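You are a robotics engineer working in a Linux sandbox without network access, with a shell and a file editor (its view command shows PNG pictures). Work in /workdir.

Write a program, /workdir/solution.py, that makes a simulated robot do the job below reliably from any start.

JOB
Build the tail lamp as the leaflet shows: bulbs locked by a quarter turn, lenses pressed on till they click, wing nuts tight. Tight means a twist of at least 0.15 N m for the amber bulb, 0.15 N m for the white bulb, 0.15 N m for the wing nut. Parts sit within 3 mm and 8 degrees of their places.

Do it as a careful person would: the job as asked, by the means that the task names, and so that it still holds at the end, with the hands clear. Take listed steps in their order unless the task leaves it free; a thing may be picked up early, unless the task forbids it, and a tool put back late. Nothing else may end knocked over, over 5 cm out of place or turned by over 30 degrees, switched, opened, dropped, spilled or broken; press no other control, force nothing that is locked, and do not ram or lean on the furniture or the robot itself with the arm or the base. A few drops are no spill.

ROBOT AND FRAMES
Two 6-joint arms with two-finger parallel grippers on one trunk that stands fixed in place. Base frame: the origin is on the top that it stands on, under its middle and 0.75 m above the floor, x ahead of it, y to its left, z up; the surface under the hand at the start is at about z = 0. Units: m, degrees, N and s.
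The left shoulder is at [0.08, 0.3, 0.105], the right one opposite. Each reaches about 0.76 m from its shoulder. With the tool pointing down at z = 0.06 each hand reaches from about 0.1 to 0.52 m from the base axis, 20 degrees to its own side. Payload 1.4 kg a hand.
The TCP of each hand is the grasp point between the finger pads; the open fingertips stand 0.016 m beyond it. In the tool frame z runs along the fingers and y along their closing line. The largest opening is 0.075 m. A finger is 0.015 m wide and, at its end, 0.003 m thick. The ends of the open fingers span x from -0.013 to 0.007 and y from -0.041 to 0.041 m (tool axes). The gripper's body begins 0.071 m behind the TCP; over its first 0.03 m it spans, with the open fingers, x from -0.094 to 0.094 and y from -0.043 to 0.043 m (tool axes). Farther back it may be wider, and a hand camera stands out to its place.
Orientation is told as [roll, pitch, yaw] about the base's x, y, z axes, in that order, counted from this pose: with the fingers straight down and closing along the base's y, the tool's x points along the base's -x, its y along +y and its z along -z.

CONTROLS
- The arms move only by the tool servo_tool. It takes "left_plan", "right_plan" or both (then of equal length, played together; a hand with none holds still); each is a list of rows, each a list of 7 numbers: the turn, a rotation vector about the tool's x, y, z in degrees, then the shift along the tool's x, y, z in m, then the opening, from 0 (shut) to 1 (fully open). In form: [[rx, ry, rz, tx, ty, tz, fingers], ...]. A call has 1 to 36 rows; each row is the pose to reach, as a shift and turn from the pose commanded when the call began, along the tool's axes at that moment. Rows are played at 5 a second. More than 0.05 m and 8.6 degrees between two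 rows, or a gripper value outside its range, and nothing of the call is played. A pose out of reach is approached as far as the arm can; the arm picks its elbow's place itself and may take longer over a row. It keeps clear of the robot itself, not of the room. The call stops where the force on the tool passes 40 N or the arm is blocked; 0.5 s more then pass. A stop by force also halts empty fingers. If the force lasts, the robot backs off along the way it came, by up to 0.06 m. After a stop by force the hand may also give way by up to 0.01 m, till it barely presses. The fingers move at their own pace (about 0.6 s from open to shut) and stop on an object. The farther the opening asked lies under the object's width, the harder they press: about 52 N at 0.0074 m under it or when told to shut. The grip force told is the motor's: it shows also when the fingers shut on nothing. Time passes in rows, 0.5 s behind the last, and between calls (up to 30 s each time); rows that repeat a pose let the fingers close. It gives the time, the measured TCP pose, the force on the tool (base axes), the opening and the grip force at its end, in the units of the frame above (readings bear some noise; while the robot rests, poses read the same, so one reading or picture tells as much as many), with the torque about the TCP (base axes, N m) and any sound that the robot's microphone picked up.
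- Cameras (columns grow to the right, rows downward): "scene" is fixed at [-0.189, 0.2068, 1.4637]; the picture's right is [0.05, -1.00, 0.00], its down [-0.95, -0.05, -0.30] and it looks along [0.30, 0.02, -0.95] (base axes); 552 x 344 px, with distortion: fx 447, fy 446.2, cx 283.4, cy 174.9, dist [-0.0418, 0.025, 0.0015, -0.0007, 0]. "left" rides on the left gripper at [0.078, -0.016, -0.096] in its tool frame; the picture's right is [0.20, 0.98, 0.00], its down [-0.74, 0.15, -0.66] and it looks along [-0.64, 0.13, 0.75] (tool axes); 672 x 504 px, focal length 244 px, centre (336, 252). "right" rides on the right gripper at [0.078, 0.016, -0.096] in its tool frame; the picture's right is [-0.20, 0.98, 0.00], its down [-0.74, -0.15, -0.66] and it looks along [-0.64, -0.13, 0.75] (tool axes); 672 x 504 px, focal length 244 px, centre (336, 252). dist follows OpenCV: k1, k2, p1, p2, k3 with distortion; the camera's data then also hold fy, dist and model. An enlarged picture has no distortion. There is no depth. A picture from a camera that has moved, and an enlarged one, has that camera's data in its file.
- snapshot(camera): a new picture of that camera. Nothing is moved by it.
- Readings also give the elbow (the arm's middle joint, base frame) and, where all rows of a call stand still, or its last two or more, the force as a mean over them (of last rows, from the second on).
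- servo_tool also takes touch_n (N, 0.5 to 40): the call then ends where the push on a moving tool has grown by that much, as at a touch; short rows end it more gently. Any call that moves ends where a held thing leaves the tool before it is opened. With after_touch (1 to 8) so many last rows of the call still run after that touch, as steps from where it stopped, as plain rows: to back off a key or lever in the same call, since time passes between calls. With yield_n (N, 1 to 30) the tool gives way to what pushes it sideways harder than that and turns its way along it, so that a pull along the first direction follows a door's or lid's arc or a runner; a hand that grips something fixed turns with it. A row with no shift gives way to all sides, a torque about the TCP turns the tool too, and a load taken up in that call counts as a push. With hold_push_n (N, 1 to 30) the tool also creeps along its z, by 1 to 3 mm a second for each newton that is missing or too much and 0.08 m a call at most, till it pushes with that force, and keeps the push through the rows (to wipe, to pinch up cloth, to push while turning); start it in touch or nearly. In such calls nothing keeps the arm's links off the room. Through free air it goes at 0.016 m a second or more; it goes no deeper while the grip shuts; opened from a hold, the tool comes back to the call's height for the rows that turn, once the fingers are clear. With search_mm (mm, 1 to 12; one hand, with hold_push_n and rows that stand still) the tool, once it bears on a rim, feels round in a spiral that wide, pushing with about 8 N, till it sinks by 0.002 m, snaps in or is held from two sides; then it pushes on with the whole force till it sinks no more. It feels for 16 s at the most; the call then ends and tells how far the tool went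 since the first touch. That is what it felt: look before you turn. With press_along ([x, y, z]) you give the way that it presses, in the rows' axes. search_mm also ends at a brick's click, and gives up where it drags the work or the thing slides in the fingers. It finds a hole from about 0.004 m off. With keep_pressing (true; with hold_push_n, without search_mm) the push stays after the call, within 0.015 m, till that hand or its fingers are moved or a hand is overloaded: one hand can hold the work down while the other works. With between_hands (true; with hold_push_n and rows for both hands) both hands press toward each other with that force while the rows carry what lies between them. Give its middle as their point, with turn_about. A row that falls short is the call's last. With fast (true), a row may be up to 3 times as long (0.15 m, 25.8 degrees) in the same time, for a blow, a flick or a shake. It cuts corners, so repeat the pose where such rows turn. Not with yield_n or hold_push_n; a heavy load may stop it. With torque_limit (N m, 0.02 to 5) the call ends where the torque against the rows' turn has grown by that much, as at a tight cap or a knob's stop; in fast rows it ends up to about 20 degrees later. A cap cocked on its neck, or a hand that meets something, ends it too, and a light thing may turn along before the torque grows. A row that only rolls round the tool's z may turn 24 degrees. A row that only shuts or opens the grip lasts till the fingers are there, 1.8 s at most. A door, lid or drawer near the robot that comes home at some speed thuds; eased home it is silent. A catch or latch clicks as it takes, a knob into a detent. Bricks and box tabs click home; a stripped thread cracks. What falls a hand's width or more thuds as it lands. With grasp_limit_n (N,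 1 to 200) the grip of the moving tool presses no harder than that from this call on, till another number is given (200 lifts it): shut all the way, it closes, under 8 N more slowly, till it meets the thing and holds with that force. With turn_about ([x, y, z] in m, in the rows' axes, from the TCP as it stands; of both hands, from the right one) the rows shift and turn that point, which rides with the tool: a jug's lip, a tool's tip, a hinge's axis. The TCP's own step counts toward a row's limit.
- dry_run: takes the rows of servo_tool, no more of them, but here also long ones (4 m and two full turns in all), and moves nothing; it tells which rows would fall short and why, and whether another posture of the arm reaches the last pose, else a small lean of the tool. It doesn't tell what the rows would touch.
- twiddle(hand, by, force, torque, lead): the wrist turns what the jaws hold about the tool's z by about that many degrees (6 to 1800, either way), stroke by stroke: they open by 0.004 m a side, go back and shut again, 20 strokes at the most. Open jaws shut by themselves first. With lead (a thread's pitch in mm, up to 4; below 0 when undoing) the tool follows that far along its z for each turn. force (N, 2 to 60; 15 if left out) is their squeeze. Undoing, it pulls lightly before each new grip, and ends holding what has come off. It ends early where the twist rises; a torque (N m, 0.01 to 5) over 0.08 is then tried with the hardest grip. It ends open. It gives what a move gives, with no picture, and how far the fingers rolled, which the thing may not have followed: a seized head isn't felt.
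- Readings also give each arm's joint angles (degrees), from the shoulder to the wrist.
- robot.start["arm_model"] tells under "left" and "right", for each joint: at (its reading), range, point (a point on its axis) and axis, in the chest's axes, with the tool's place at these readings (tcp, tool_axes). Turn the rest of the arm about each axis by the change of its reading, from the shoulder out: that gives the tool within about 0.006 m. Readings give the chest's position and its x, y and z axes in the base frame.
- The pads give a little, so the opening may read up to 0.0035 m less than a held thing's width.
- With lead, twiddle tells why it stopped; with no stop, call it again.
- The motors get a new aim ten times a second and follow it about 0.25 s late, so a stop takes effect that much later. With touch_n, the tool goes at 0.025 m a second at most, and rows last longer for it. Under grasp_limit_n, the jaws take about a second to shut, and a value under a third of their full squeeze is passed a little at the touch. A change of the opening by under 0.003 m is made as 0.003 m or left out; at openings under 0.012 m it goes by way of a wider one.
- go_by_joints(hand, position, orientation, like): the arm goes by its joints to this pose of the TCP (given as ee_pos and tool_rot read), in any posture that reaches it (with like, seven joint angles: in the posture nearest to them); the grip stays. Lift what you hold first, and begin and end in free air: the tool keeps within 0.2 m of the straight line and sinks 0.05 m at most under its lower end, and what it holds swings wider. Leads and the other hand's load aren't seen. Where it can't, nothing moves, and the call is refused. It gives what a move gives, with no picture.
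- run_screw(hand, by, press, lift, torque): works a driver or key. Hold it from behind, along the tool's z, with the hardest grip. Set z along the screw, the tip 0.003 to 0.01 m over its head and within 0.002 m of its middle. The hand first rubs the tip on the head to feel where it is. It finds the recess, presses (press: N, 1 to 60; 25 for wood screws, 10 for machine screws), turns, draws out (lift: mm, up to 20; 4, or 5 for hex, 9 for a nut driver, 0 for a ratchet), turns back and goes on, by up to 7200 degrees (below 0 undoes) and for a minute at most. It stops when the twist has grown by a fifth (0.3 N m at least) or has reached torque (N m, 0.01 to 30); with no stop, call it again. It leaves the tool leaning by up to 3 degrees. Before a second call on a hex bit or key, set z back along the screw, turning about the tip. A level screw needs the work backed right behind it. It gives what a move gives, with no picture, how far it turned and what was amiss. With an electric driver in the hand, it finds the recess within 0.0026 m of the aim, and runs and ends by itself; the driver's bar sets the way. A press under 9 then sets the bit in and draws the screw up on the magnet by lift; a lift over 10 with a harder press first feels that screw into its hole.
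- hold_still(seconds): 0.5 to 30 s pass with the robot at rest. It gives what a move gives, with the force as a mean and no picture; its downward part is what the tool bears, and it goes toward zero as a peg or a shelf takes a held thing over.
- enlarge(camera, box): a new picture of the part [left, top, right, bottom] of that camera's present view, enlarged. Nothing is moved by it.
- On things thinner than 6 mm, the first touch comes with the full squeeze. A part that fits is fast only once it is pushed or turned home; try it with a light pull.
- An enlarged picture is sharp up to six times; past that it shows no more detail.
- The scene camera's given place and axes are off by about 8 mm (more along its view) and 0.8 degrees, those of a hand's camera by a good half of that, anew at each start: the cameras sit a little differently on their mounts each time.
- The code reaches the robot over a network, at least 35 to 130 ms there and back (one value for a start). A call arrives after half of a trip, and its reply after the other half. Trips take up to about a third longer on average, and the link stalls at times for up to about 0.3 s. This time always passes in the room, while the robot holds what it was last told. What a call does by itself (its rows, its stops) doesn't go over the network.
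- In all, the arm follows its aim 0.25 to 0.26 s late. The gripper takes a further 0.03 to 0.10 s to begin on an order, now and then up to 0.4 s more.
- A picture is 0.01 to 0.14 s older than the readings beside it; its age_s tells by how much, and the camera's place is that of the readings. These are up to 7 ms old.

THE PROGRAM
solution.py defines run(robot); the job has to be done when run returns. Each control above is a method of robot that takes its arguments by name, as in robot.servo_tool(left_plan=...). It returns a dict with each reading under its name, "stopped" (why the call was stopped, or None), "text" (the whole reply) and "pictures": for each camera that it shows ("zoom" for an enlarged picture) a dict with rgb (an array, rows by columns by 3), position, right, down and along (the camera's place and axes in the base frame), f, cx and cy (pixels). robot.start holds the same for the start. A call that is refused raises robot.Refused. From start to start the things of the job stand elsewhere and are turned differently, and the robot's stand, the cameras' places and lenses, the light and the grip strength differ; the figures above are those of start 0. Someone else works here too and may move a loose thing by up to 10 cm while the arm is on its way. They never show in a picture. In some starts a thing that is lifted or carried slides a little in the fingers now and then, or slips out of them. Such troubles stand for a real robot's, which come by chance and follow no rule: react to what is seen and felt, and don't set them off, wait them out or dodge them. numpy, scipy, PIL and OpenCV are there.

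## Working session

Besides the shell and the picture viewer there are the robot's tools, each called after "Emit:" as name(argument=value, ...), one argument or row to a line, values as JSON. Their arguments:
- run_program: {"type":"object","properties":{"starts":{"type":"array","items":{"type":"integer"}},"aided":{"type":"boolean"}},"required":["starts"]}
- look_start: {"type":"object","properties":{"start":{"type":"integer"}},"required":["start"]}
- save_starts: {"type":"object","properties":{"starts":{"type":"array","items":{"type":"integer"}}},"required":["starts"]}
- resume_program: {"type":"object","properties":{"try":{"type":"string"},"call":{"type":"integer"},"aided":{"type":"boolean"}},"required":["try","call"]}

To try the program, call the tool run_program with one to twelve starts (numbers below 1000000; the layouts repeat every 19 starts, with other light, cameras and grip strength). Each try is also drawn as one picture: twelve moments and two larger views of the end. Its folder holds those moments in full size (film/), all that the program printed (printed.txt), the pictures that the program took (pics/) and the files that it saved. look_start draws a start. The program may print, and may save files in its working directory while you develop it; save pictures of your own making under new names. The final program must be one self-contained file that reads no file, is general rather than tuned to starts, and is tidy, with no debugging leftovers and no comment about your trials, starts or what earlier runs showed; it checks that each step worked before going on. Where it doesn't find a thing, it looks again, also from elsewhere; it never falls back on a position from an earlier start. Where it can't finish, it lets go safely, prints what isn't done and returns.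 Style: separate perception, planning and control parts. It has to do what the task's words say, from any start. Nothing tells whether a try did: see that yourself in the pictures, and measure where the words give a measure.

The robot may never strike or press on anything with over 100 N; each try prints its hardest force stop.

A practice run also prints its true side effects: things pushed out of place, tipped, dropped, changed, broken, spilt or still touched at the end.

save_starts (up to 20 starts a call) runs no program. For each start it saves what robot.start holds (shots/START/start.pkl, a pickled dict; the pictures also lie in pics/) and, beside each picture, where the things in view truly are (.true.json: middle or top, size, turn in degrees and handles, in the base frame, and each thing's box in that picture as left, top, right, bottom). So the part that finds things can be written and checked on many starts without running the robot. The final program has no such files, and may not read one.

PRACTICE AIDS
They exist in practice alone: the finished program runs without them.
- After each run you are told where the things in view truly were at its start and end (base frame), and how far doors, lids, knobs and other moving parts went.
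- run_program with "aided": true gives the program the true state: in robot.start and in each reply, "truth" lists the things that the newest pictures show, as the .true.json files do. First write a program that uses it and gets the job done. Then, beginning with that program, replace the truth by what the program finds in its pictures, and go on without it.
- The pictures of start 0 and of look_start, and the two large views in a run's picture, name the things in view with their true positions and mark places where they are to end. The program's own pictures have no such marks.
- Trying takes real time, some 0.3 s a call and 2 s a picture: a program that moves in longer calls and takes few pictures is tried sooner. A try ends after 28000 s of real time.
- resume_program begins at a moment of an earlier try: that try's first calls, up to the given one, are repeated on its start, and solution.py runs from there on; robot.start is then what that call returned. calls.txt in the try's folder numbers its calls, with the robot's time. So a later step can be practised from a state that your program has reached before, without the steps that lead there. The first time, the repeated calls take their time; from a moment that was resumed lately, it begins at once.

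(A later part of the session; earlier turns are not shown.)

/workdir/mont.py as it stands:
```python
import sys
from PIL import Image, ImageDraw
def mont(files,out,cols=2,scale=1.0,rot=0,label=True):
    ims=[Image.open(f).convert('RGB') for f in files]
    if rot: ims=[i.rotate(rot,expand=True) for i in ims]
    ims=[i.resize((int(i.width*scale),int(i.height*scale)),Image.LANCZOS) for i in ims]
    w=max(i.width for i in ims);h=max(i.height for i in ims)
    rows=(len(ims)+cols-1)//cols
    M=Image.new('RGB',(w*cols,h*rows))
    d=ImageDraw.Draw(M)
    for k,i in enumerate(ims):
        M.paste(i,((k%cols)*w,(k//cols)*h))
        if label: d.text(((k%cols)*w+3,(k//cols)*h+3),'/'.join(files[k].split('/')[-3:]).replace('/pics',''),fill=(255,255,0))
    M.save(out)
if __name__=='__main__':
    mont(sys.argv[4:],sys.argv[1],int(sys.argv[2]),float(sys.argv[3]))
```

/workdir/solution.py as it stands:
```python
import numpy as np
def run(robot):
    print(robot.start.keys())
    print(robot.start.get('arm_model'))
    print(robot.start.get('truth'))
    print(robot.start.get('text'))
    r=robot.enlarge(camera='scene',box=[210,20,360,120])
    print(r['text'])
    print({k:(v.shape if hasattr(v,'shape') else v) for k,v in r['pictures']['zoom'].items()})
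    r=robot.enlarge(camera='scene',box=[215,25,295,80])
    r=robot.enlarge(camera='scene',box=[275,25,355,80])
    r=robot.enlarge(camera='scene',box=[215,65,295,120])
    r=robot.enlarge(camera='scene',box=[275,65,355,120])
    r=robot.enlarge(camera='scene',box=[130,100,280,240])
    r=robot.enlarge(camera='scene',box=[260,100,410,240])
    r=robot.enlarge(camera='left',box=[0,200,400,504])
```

View /workdir/tmp/c.png

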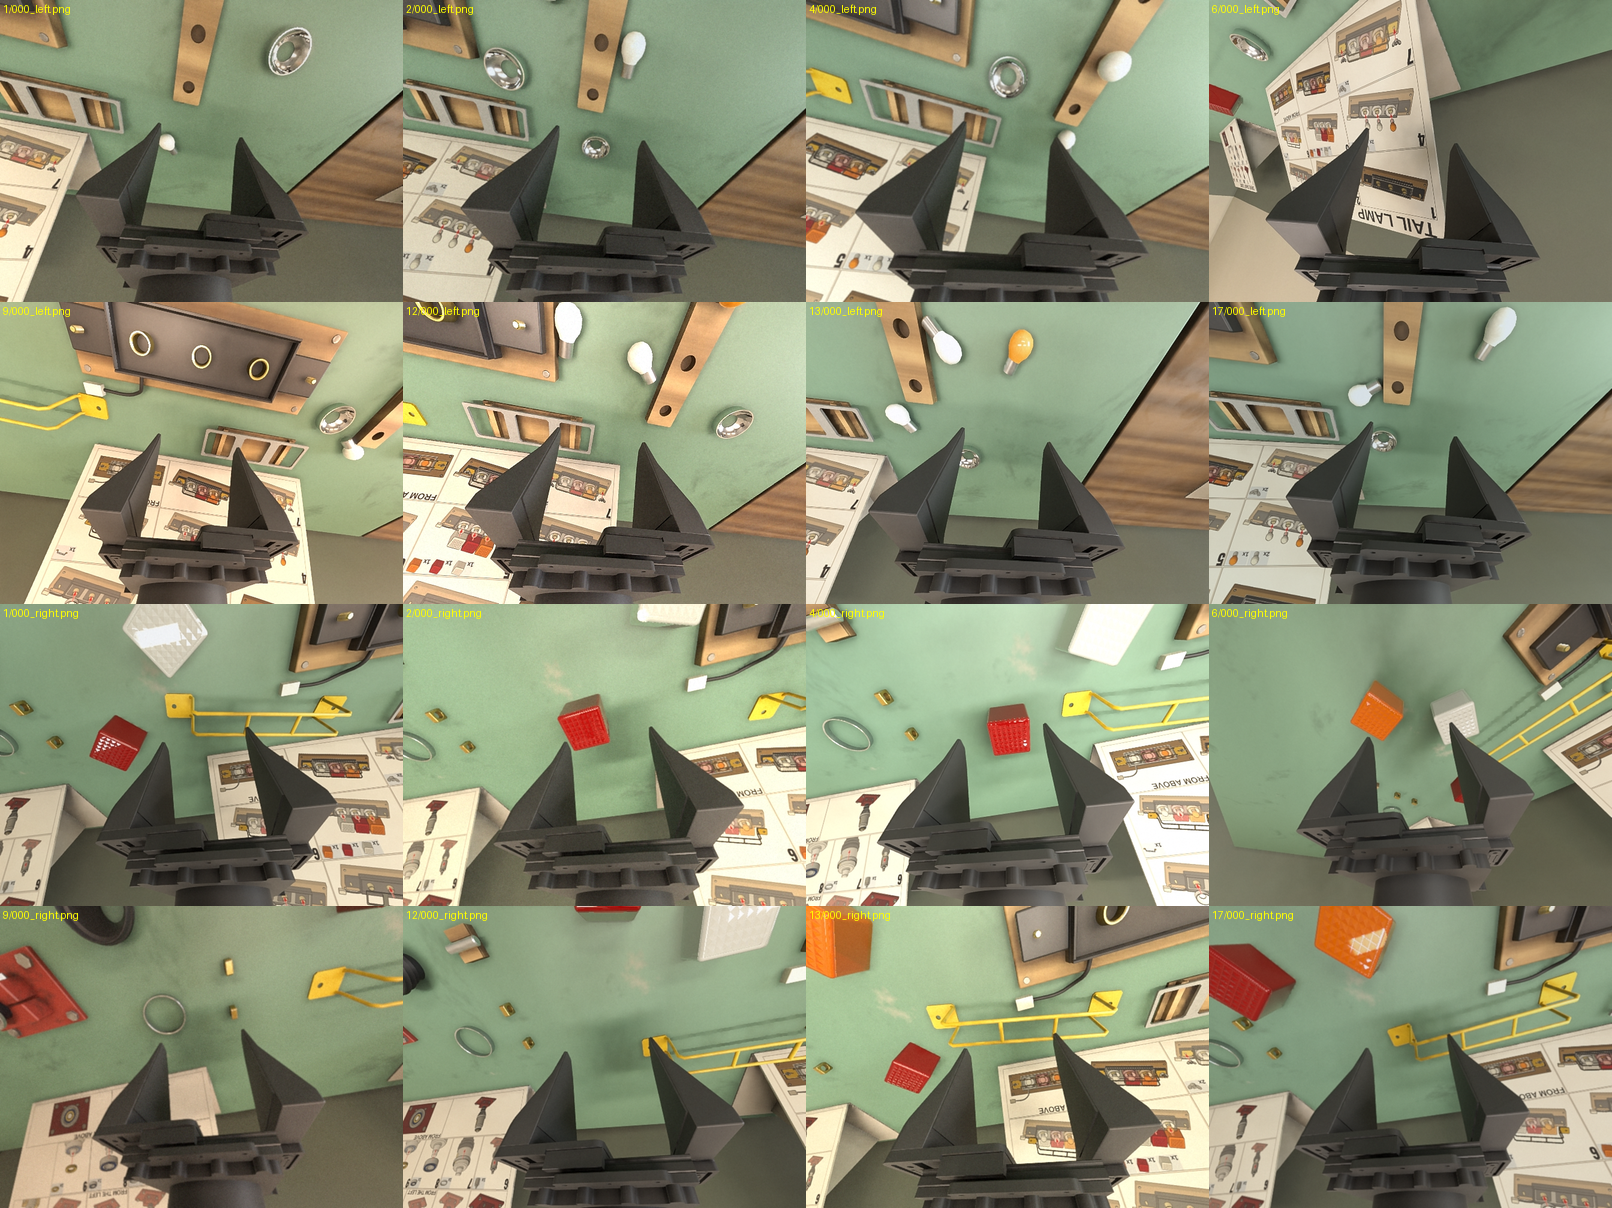

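```bash
cd /workdir; cat > dev.py <<'E'
import json,pickle,numpy as np,cv2,glob,os
from scipy.spatial.transform import Rotation as Rot
from scipy.optimize import least_squares
from PIL import Image
def proj(p,X):
    R=np.array([p['right'],p['down'],p['along']]);c=(X-np.array(p['position']))@R.T
    x=c[...,0]/c[...,2];y=c[...,1]/c[...,2]
    if 'dist' in p:
        k1,k2,p1,p2,k3=p['dist'];r2=x*x+y*y;k=1+k1*r2+k2*r2*r2
        x,y=x*k+2*p1*x*y+p2*(r2+2*x*x),y*k+p1*(r2+2*y*y)+2*p2*x*y
    return np.stack([p['f']*x+p['cx'],p.get('fy',p['f'])*y+p['cy']],-1)
def start(s): return pickle.load(open(f'/workdir/shots/{s}/start.pkl','rb'))
def truth(s):
    th={}
    for c in ['scene','left','right']:
        for o in json.load(open(f'/workdir/shots/{s}/pics/000_{c}.true.json'))['things']:
            th[(o['name'],tuple(o['centre']))]=o
    return list(th.values())
def loadpic(f):
    p=json.load(open(f.replace('.png','.json')));p['rgb']=np.array(Image.open(f).convert('RGB'));return p
E
python3 - <<'E'
from dev import *
ims=[]
for s in range(18):
    d=start(s)
    res=0.003
    xs=np.arange(0.8,-0.1,-res);ys=np.arange(0.8,-0.8,-res)
    X=np.stack(list(np.meshgrid(xs,ys,indexing='ij'))+[np.zeros((len(xs),len(ys)))],-1)
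    p=d['pictures']['scene'];uv=proj(p,X).astype(np.float32)
    im=cv2.remap(p['rgb'],uv[...,0],uv[...,1],cv2.INTER_LINEAR)
    P=lambda x,y:(int((0.8-y)/res),int((0.8-x)/res))
    for y in (.3,-.3):
        cv2.circle(im,P(.06,y),int(.46/res),(0,0,255),1);cv2.circle(im,P(.06,y),4,(0,0,255),1)
    for o in truth(s): cv2.circle(im,P(*o['centre'][:2]),2,(255,0,255),-1)
    cv2.putText(im,str(s),(5,20),0,.7,(255,255,0),2)
    ims.append(im)
    for c in ['left','right']:
        p=d['pictures'][c]
        t=json.load(open(f'shots/{s}/pics/000_{c}.true.json'))['things']
        out=[]
        for o in t:
            if 'box' in o and any(n in o['name'] for n in ['bulb','nut','reflec','slider']):
                b=o['box'];uv=proj(p,np.array(o['centre']))
                out.append((np.round(uv).astype(int).tolist(),np.round([(b[0]+b[2])/2-uv[0],(b[1]+b[3])/2-uv[1]]).tolist()))
        if s<8: print(s,c,out)
Image.fromarray(np.vstack([np.hstack(ims[i:i+3]) for i in range(0,9,3)])).save('tmp/a.png')
Image.fromarray(np.vstack([np.hstack(ims[i:i+3]) for i in range(9,18,3)])).save('tmp/b.png')
E
```

```text
0 left [([583, 164], [6.0, 12.0]), ([619, 260], [-6.0, 13.0])]
0 right [([395, 177], [-7.0, -2.0]), ([390, 100], [-9.0, -1.0])]
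1 left [([486, 84], [-5.0, 1.0]), ([286, 247], [-4.0, -6.0])]
1 right [([105, 237], [-13.0, -6.0]), ([51, 184], [-16.0, -11.0])]
2 left [([324, 235], [-2.0, 8.0]), ([173, 107], [-1.0, 8.0]), ([385, 85], [-1.0, 8.0])]
2 right [([105, 236], [3.0, 3.0]), ([51, 183], [4.0, 4.0])]
3 left [([323, 152], [-0.0, -1.0]), ([527, 201], [13.0, -11.0]), ([393, 301], [-2.0, -4.0])]
3 right [([191, 219], [-3.0, -14.0]), ([149, 160], [1.0, -18.0])]
4 left [([328, 137], [9.0, -9.0]), ([484, 105], [29.0, 6.0]), ([430, 232], [4.0, 5.0])]
4 right [([191, 220], [-15.0, -2.0]), ([150, 160], [-20.0, -4.0])]
5 left [([636, 127], [5.0, -9.0]), ([407, 82], [3.0, -2.0]), ([491, 215], [9.0, 1.0])]
5 right [([189, 217], [-13.0, 0.0]), ([146, 157], [-17.0, -1.0])]
6 left [([96, 100], [-27.0, -25.0])]
6 right [([710, 122], [-45.0, 13.0]), ([321, 333], [-7.0, -13.0]), ([351, 343], [-8.0, -13.0])]
7 left [([447, 239], [-1.0, 1.0]), ([326, 60], [-12.0, -11.0])]
7 right [([191, 221], [-6.0, -0.0]), ([150, 162], [-3.0, -4.0])]
```

View /workdir/tmp/a.png

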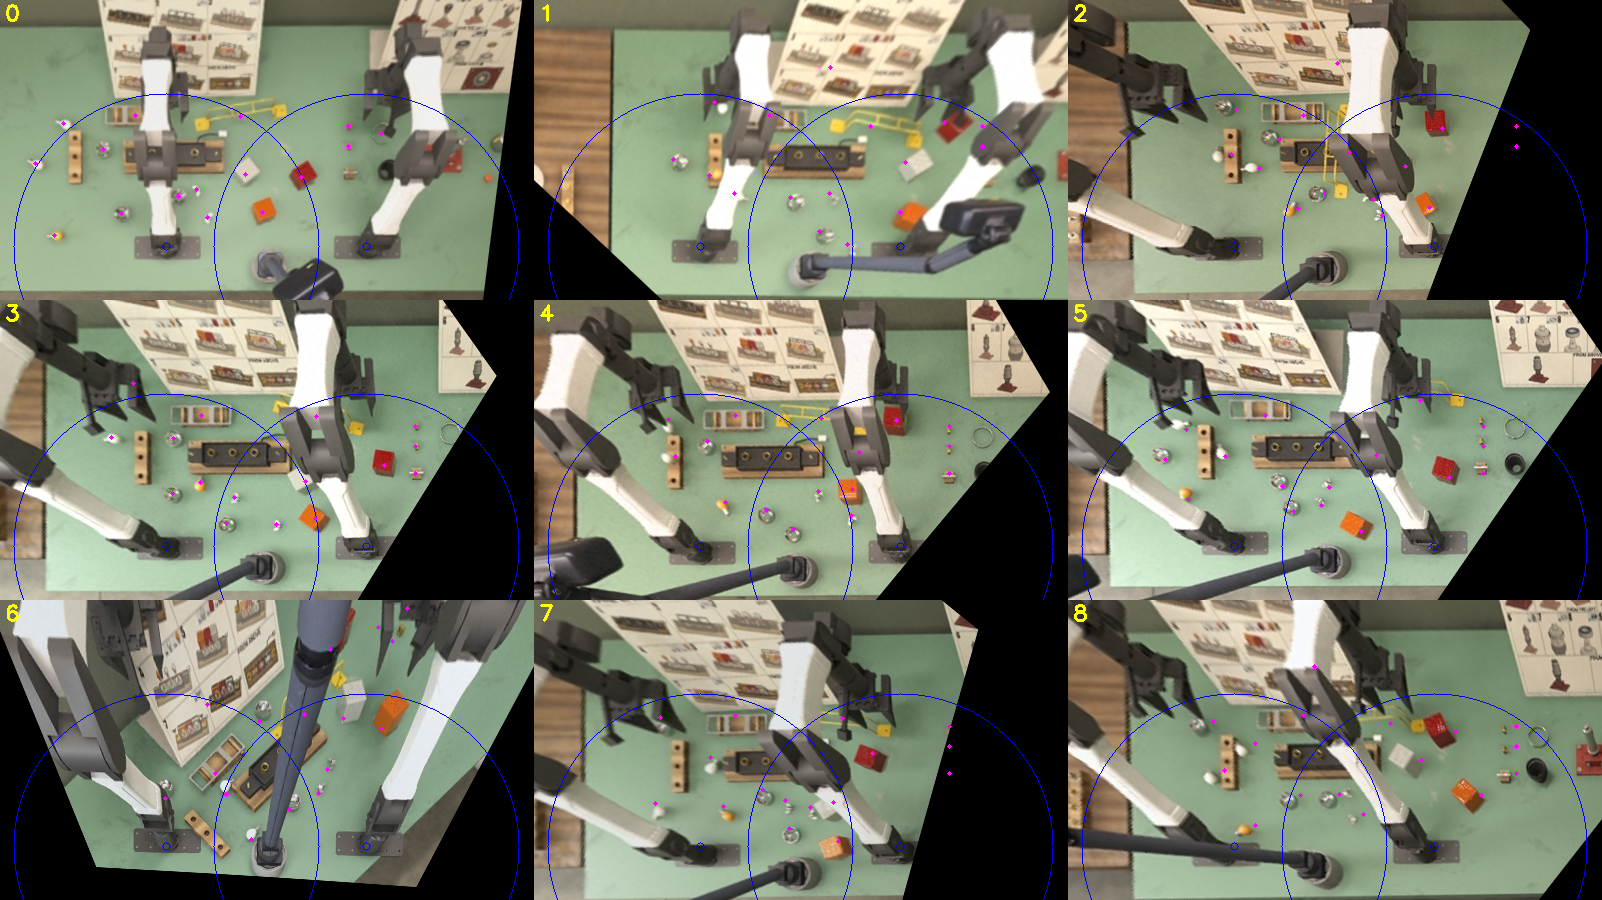

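View /workdir/tmp/b.png

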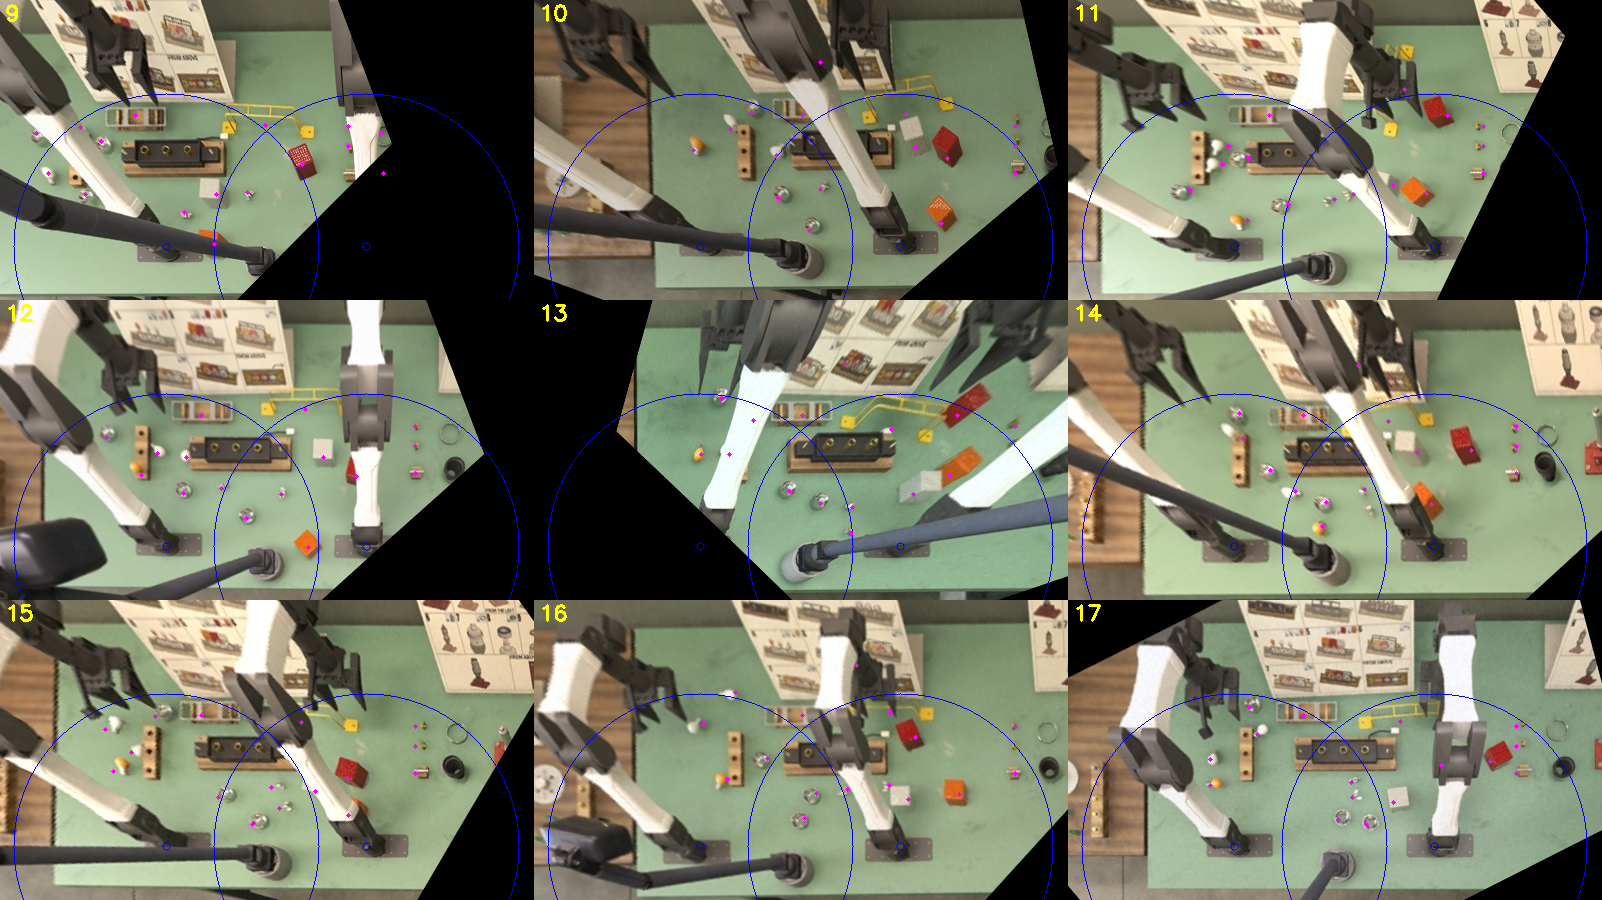

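```bash
cd /workdir; mkdir -p exp; cat > exp/base.py <<'E'
import numpy as np, cv2, time, pickle
from scipy.spatial.transform import Rotation as Rot
R0=np.diag([-1.,1,-1])
def rpy(r,p,y): return Rot.from_euler('xyz',[r,p,y],degrees=True).as_matrix()@R0
class A:
    def __init__(s,robot):
        s.r=robot; s.last=robot.start; s.log=[]; s.open={'left':1.,'right':1.}; s.keep(robot.start,'start')
    def keep(s,r,tag):
        if 'left_ee_pos' in r: s.last=r
        d={k:v for k,v in r.items() if k!='pictures'}
        d['tag']=tag
        s.log.append(d); return r
    def pose(s,h): return np.array(s.last[h+'_ee_pos'],float),rpy(*s.last[h+'_tool_rot'])
    def move(s,h,p,R,op=None,step=.04,hold=0,**kw):
        p0,Ra=s.pose(h)
        if op is not None: s.open[h]=op
        t=Ra.T@(np.array(p)-p0); w=Rot.from_matrix(Ra.T@R).as_rotvec(degrees=True)
        n=max(1,int(np.ceil(max(np.linalg.norm(t)/step,np.linalg.norm(w)/8))))
        rows=[list(map(float,np.r_[w*k/n,t*k/n,s.open[h]])) for k in range(1,n+1)]
        rows+=[rows[-1]]*hold
        r=s.keep(s.r.servo_tool(**{h+'_plan':rows},**kw),'move')
        p1,R1=s.pose(h)
        print('move',h,np.round(p,4),'err mm',np.round((p1-p)*1e3,1),'deg',np.round(Rot.from_matrix(R1@R.T).as_rotvec(degrees=True),1),r['stopped'],'F',r[h+'_ft_force'],'T',r[h+'_torque'],'w',r[h+'_width'],'q',r[h+'_joint angles'])
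        return r
    def pic(s,cam,box=None,tag=''):
        r=s.r.snapshot(camera=cam) if box is None else s.r.enlarge(camera=cam,box=box)
        p=list(r['pictures'].values())[0]
        d={k:v for k,v in s.last.items() if k!='pictures'}; d['pic']=dict(p); d['tag']=tag; d['cam']=cam
        if 'truth' in r: d['truth']=r['truth']
        s.log.append(d)
        return r
    def save(s): pickle.dump(s.log,open('log.pkl','wb'))
E
cat > exp/e1.py <<'E'
def run(robot):
    a=A(robot)
    t=time.time()
    r=a.move('left',[.36,.30,.12],rpy(0,0,0))
    print(time.time()-t,r.keys(),r['text'],r['pictures'].keys())
    t=time.time()
    r=a.pic('left');print(time.time()-t,r.keys(),r['text'])
    t=time.time()
    r=a.pic('left',[168,0,504,252]);print(time.time()-t,r.keys(),r['text'],r['pictures']['zoom']['rgb'].shape)
    a.move('left',[.30,.30,.10],rpy(0,0,0))
    a.pic('left')
    a.move('left',[.335,.30,.06],rpy(0,0,0))
    a.pic('left')
    a.pic('left',[260,130,412,244])
    a.move('left',[.335,.41,.06],rpy(0,0,0))
    a.pic('left',[236,110,436,260])
    a.move('left',[.351,.49,.06],rpy(0,0,0))
    a.pic('left',[236,110,436,260])
    a.move('left',[.311,.694,.06],rpy(0,0,30))
    a.pic('left',[236,90,436,240])
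    a.move('left',[.311,.5,.12],rpy(0,0,0))
    a.move('left',[.231,.211,.12],rpy(0,0,0))
    a.move('left',[.231,.211,.05],rpy(0,0,0))
    a.pic('left',[236,90,436,240])
    a.move('left',[.231,.211,.12],rpy(0,0,0))
    a.move('left',[.278,.065,.1],rpy(0,0,-40))
    a.pic('left',[186,60,486,285])
    a.move('left',[.40,.15,.11],rpy(0,0,-20))
    a.pic('left')
    a.move('left',[.42,.39,.08],rpy(0,0,0),op=0)
    a.pic('left')
    a.pic('left',[236,170,436,320])
    print(robot.dry_run(left_plan=[[0,0,0,-.2,0,0,0]])['text'])
    a.save()
E
cat exp/base.py exp/e1.py > solution.py
```

```text
(no output)
```

Emit:
run_program(
  starts=[0],
)

```text
start 0: the program ran to its end; ended at 19 s after 27 calls; force stops 1, the hardest at 40 N; side effects: none; picture: runs/003_start0/film.png
truly, at the start (base frame, m): lens seal middle [0.455, 0.395, 0.014], turned -90.0 degrees; reflector middle [0.351, 0.49, 0.007], turned -100.0 degrees; reflector middle [0.21, 0.266, 0.007], turned 179.0 degrees; reflector middle [0.16, 0.436, 0.007], turned 134.0 degrees; wire guard middle [0.451, 0.079, 0.032], turned -80.0 degrees; amber bulb middle [0.094, 0.636, 0.011], turned 148.0 degrees; white bulb middle [0.311, 0.694, 0.011], turned 123.0 degrees; white bulb middle [0.43, 0.61, 0.011], turned 125.0 degrees; amber lens middle [0.164, 0.014, 0.026], turned 111.0 degrees; red lens middle [0.268, -0.103, 0.026], turned -57.0 degrees; white lens middle [0.278, 0.065, 0.026], turned -52.0 degrees; wing nut middle [0.231, 0.211, 0.007], turned -154.0 degrees; wing nut middle [0.149, 0.177, 0.007], turned -26.0 degrees; slider block middle [0.42, -0.245, 0.009], turned -90.0 degrees; boot band middle [0.4, -0.345, 0.005], turned -90.0 degrees; slider block middle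 [0.36, -0.245, 0.009], turned -90.0 degrees
truly, at the end (base frame, m): lens seal middle [0.455, 0.395, 0.014], turned -90.0 degrees; reflector middle [0.351, 0.49, 0.007], turned -100.0 degrees; reflector middle [0.21, 0.266, 0.007], turned 179.0 degrees; reflector middle [0.16, 0.436, 0.007], turned 134.0 degrees; wire guard middle [0.451, 0.079, 0.032], turned -80.0 degrees; amber bulb middle [0.094, 0.636, 0.011], turned 148.0 degrees; white bulb middle [0.311, 0.694, 0.011], turned 123.0 degrees; white bulb middle [0.43, 0.61, 0.011], turned 125.0 degrees; amber lens middle [0.164, 0.014, 0.026], turned 111.0 degrees; red lens middle [0.268, -0.103, 0.026], turned -57.0 degrees; white lens middle [0.278, 0.065, 0.026], turned -52.0 degrees; wing nut middle [0.231, 0.211, 0.007], turned -154.0 degrees; wing nut middle [0.149, 0.177, 0.007], turned -26.0 degrees; slider block middle [0.42, -0.245, 0.009], turned -90.0 degrees; boot band middle [0.4, -0.345, 0.005], turned -90.0 degrees; slider block middle [0.36, -0.245, 0.009], turned -90.0 degrees
s']) 2.00 times; it has an f, cx and cy of its own (504, 672, 3)
move left [0.3 0.3 0.1] err mm [-4.1 -0.3  1.5] deg [-0.1  0.6 -0.2] None F [2.4, -1.2, 2.2] T [-0.08, 0.02, 0.05] w 0.075 q [0.1, 2.5, 0.0, 107.5, 70.6, 89.9, -0.2]
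move left [0.335 0.3   0.06 ] err mm [-7.3  1.1  2.5] deg [ 0.4  0.4 -0.3] None F [-4.3, -1.2, 1.9] T [0.17, -0.02, 0.06] w 0.0748 q [0.0, 10.6, 0.0, 107.4, 62.4, 90.4, -0.3]
move left [0.335 0.41  0.06 ] err mm [  3.  -39.6   4. ] deg [-7.9 -0.3  3. ] None F [-5.3, -12.9, 1.9] T [0.1, -0.06, 0.18] w 0.074 q [-16.6, 15.6, 0.0, 101.2, 65.1, 82.3, -13.7]
move left [0.351 0.49  0.06 ] err mm [ -12.4 -107.    11.7] deg [-23.7   6.    2.7] None F [-8.6, -36.1, -6.2] T [-0.57, 0.08, 0.36] w 0.0725 q [-24.1, 27.5, 0.0, 87.5, 80.2, 70.8, -24.0]
move left [0.311 0.694 0.06 ] err mm [  39.7 -252.     7.1] deg [-13.8  -2.  -28.5] stopped in row 2 (left hand): the force on the tool passed its limit at 40 N (the readings are from after the stop); the commanded pose is now the measured one F [2.9, 4.0, 0.5] T [0.15, 0.02, -0.1] w 0.075 q [-28.2, 28.4, 0.0, 83.7, 75.7, 78.6, -27.7]
move left [0.311 0.5   0.12 ] err mm [ -5.7 -56.4 -13.9] deg [-12.4   5.4   1.5] None F [-0.2, -1.6, -3.9] T [-0.01, -0.07, 0.04] w 0.075 q [-30.6, 21.3, 0.0, 85.9, 83.8, 81.9, -29.9]
move left [0.231 0.211 0.12 ] err mm [-5.3  6.8  3. ] deg [ 0.8  0.1 -2.8] None F [5.3, -2.2, 3.3] T [0.01, 0.06, -0.03] w 0.075 q [22.5, -9.7, 0.0, 113.9, 76.2, 90.7, 19.7]
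move left [0.231 0.211 0.05 ] err mm [-5.9  6.5  5.1] deg [1.5 0.3 0.7] None F [-0.5, -1.1, 1.5] T [-0.02, 0.08, -0.05] w 0.075 q [22.4, -7.4, 0.0, 127.7, 60.5, 91.3, 23.0]
move left [0.231 0.211 0.12 ] err mm [ 11.2  -2.7 -13.7] deg [-0.1 -2.4  0.8] None F [0.5, 1.0, -3.0] T [0.07, -0.04, -0.06] w 0.075 q [22.5, -8.1, 0.0, 116.0, 69.8, 90.8, 23.3]
move left [0.278 0.065 0.1  ] err mm [-4.5  0.5  7.2] deg [-0.9 -0.2  2.2] None F [-3.8, 5.3, -3.5] T [0.0, -0.08, 0.03] w 0.075 q [46.3, 18.8, 0.0, 86.6, 73.9, 89.6, 8.5]
move left [0.4  0.15 0.11] err mm [ 1.8 -6.7 -1.6] deg [-0.4 -0.2 -1.3] None F [-6.8, 4.4, -3.5] T [-0.09, 0.01, 0.09] w 0.075 q [24.1, 34.0, 0.0, 64.1, 81.6, 89.7, 2.8]
move left [0.42 0.39 0.08] err mm [-4.8 -1.1  6.3] deg [0.6 1.3 0.3] None F [-7.7, -1.3, -2.7] T [-0.19, 0.01, 0.05] w 0.0 q [-12.2, 32.4, 0.0, 71.9, 76.9, 90.8, -11.9]
left hand would fall short: row 1 (row 1: joint 4 at its end (1 is at the shoulder); short by 0.148 m and 0.0 degrees; no clear posture reaches the last pose from here)
```

```bash
cd /workdir; head -c 2500 runs/003_start0/printed.txt; ls runs/003_start0 runs/003_start0/pics; python3 mont.py tmp/a.png 3 0.8 runs/003_start0/pics/*[mt].png
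```

```text
move left [0.36 0.3  0.12] err mm [-0.1 -3.9 -1.9] deg [-0.7  1.1  0.3] None F [4.5, -1.2, 3.2] T [-0.03, -0.02, 0.06] w 0.075 q [0.3, 16.8, 0.0, 87.0, 77.3, 89.3, 0.6]
0.39098381996154785 dict_keys(['stopped', 'text', 'clock', 'left_ee_pos', 'left_tool_rot', 'left_ft_force', 'left_torque', 'left_width', 'left_grasp_force', 'left_joint angles', 'left_elbow', 'right_ee_pos', 'right_tool_rot', 'right_ft_force', 'right_torque', 'right_width', 'right_grasp_force', 'right_joint angles', 'right_elbow', "left joints allow a turn about the tool's z of", 'chest position', 'chest axes', 'pictures']) clock: 0.8
left_ee_pos: [0.3599, 0.2961, 0.1181]
left_tool_rot: [-0.7, 1.1, 0.3]
left_ft_force: [4.5, -1.2, 3.2]
left_torque: [-0.03, -0.02, 0.06]
left_width: 0.075
left_grasp_force: 0.0
left_joint angles: [0.3, 16.8, 0.0, 87.0, 77.3, 89.3, 0.6]
left_elbow: [0.1561, 0.3, 0.3581]
right_ee_pos: [0.399, -0.2933, 0.1211]
right_tool_rot: [0.7, 1.0, -0.3]
right_ft_force: [-0.5, 0.6, -0.7]
right_torque: [0.0, 0.01, 0.02]
right_width: 0.075
right_grasp_force: 0.0
right_joint angles: [0.7, 25.9, 0.0, 73.7, 81.3, 89.3, 1.0]
right_elbow: [0.195, -0.2979, 0.3419]
left joints allow a turn about the tool's z of: [120.0, -120.0]
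chest position: [-0.0002, -0.0002, 0.105]
chest axes: [[1.0, 0.0, 0.0], [0.0, 1.0, 0.0], [0.0, 0.0, 1.0]] dict_keys([])
0.5839018821716309 dict_keys(['stopped', 'text', 'taken', 'pictures']) taken
0.46297240257263184 dict_keys(['stopped', 'text', '2.00 times; it has an f, cx and cy of its own', 'pictures']) 2.00 times; it has an f, cx and cy of its own (504, 672, 3)
move left [0.3 0.3 0.1] err mm [-4.1 -0.3  1.5] deg [-0.1  0.6 -0.2] None F [2.4, -1.2, 2.2] T [-0.08, 0.02, 0.05] w 0.075 q [0.1, 2.5, 0.0, 107.5, 70.6, 89.9, -0.2]
move left [0.335 0.3   0.06 ] err mm [-7.3  1.1  2.5] deg [ 0.4  0.4 -0.3] None F [-4.3, -1.2, 1.9] T [0.17, -0.02, 0.06] w 0.0748 q [0.0, 10.6, 0.0, 107.4, 62.4, 90.4, -0.3]
move left [0.335 0.41  0.06 ] err mm [  3.  -39.6   4. ] deg [-7.9 -0.3  3. ] None F [-5.3, -12.9, 1.9] T [0.1, -0.06, 0.18] w 0.074 q [-16.6, 15.6, 0.0, 101.2, 65.1, 82.3, -13.7]
move left [0.351 0.49  0.06 ] err mm [ -12.4 -107.    11.7] deg [-23.7   6.    2.7] None F [-8.6, -36.1, -6.2] T [-0.57, 0.08, 0.36] w 0.0725 q [-24.1, 27.5, 0.0, 87.5, 80.2, 70.8, -24.0]
move left [0.311 0.694 0.06 ] err mm [  39.7 -252.     7.1] deg [-13.8  -2.  -28.5] stopped in row 2 (left hand): the force on the tool passed its limit at 40 N (the readings are from after the stop); thruns/003_start0:
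calls.txt
film
film.png
log.pkl
pics
printed.txt
solution.py

runs/003_start0/pics:
000_left.json
000_left.png
000_right.json
000_right.png
000_scene.json
000_scene.png
002_left.json
002_left.png
003_zoom.json
003_zoom.png
005_left.json
005_left.png
007_left.json
007_left.png
008_zoom.json
008_zoom.png
010_zoom.json
010_zoom.png
013_zoom.json
013_zoom.png
015_zoom.json
015_zoom.png
020_zoom.json
020_zoom.png
023_zoom.json
023_zoom.png
025_left.json
025_left.png
028_left.json
028_left.png
029_zoom.json
029_zoom.png
```

View /workdir/runs/003_start0/film.png

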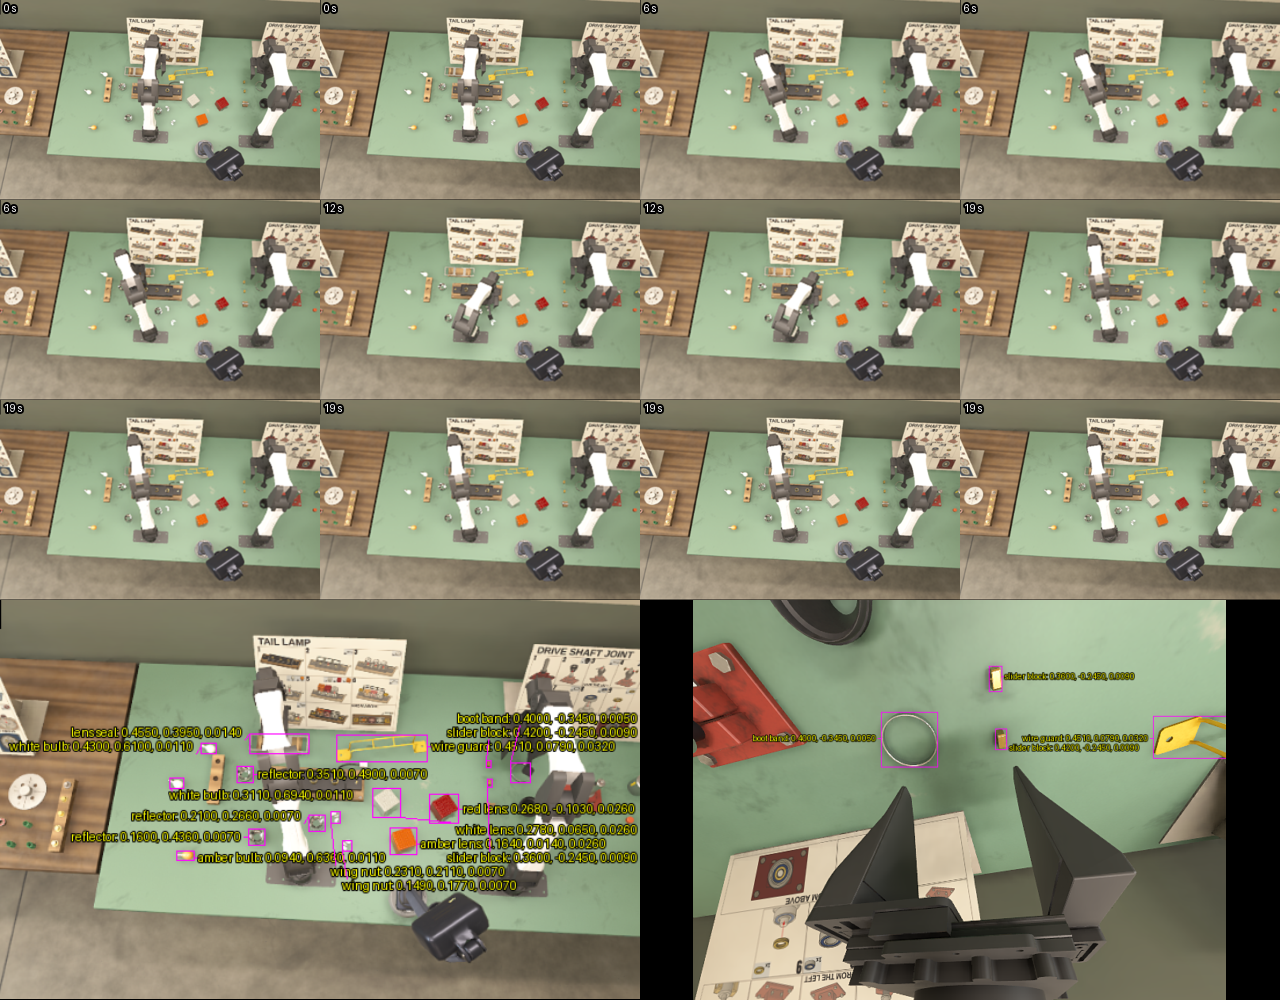

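```bash
cd /workdir; P=runs/003_start0/pics; python3 mont.py tmp/a.png 3 0.85 $P/005_left.png $P/007_left.png $P/008_zoom.png $P/010_zoom.png $P/020_zoom.png $P/023_zoom.png $P/025_left.png $P/028_left.png $P/029_zoom.png
```

```text
(no output)
```

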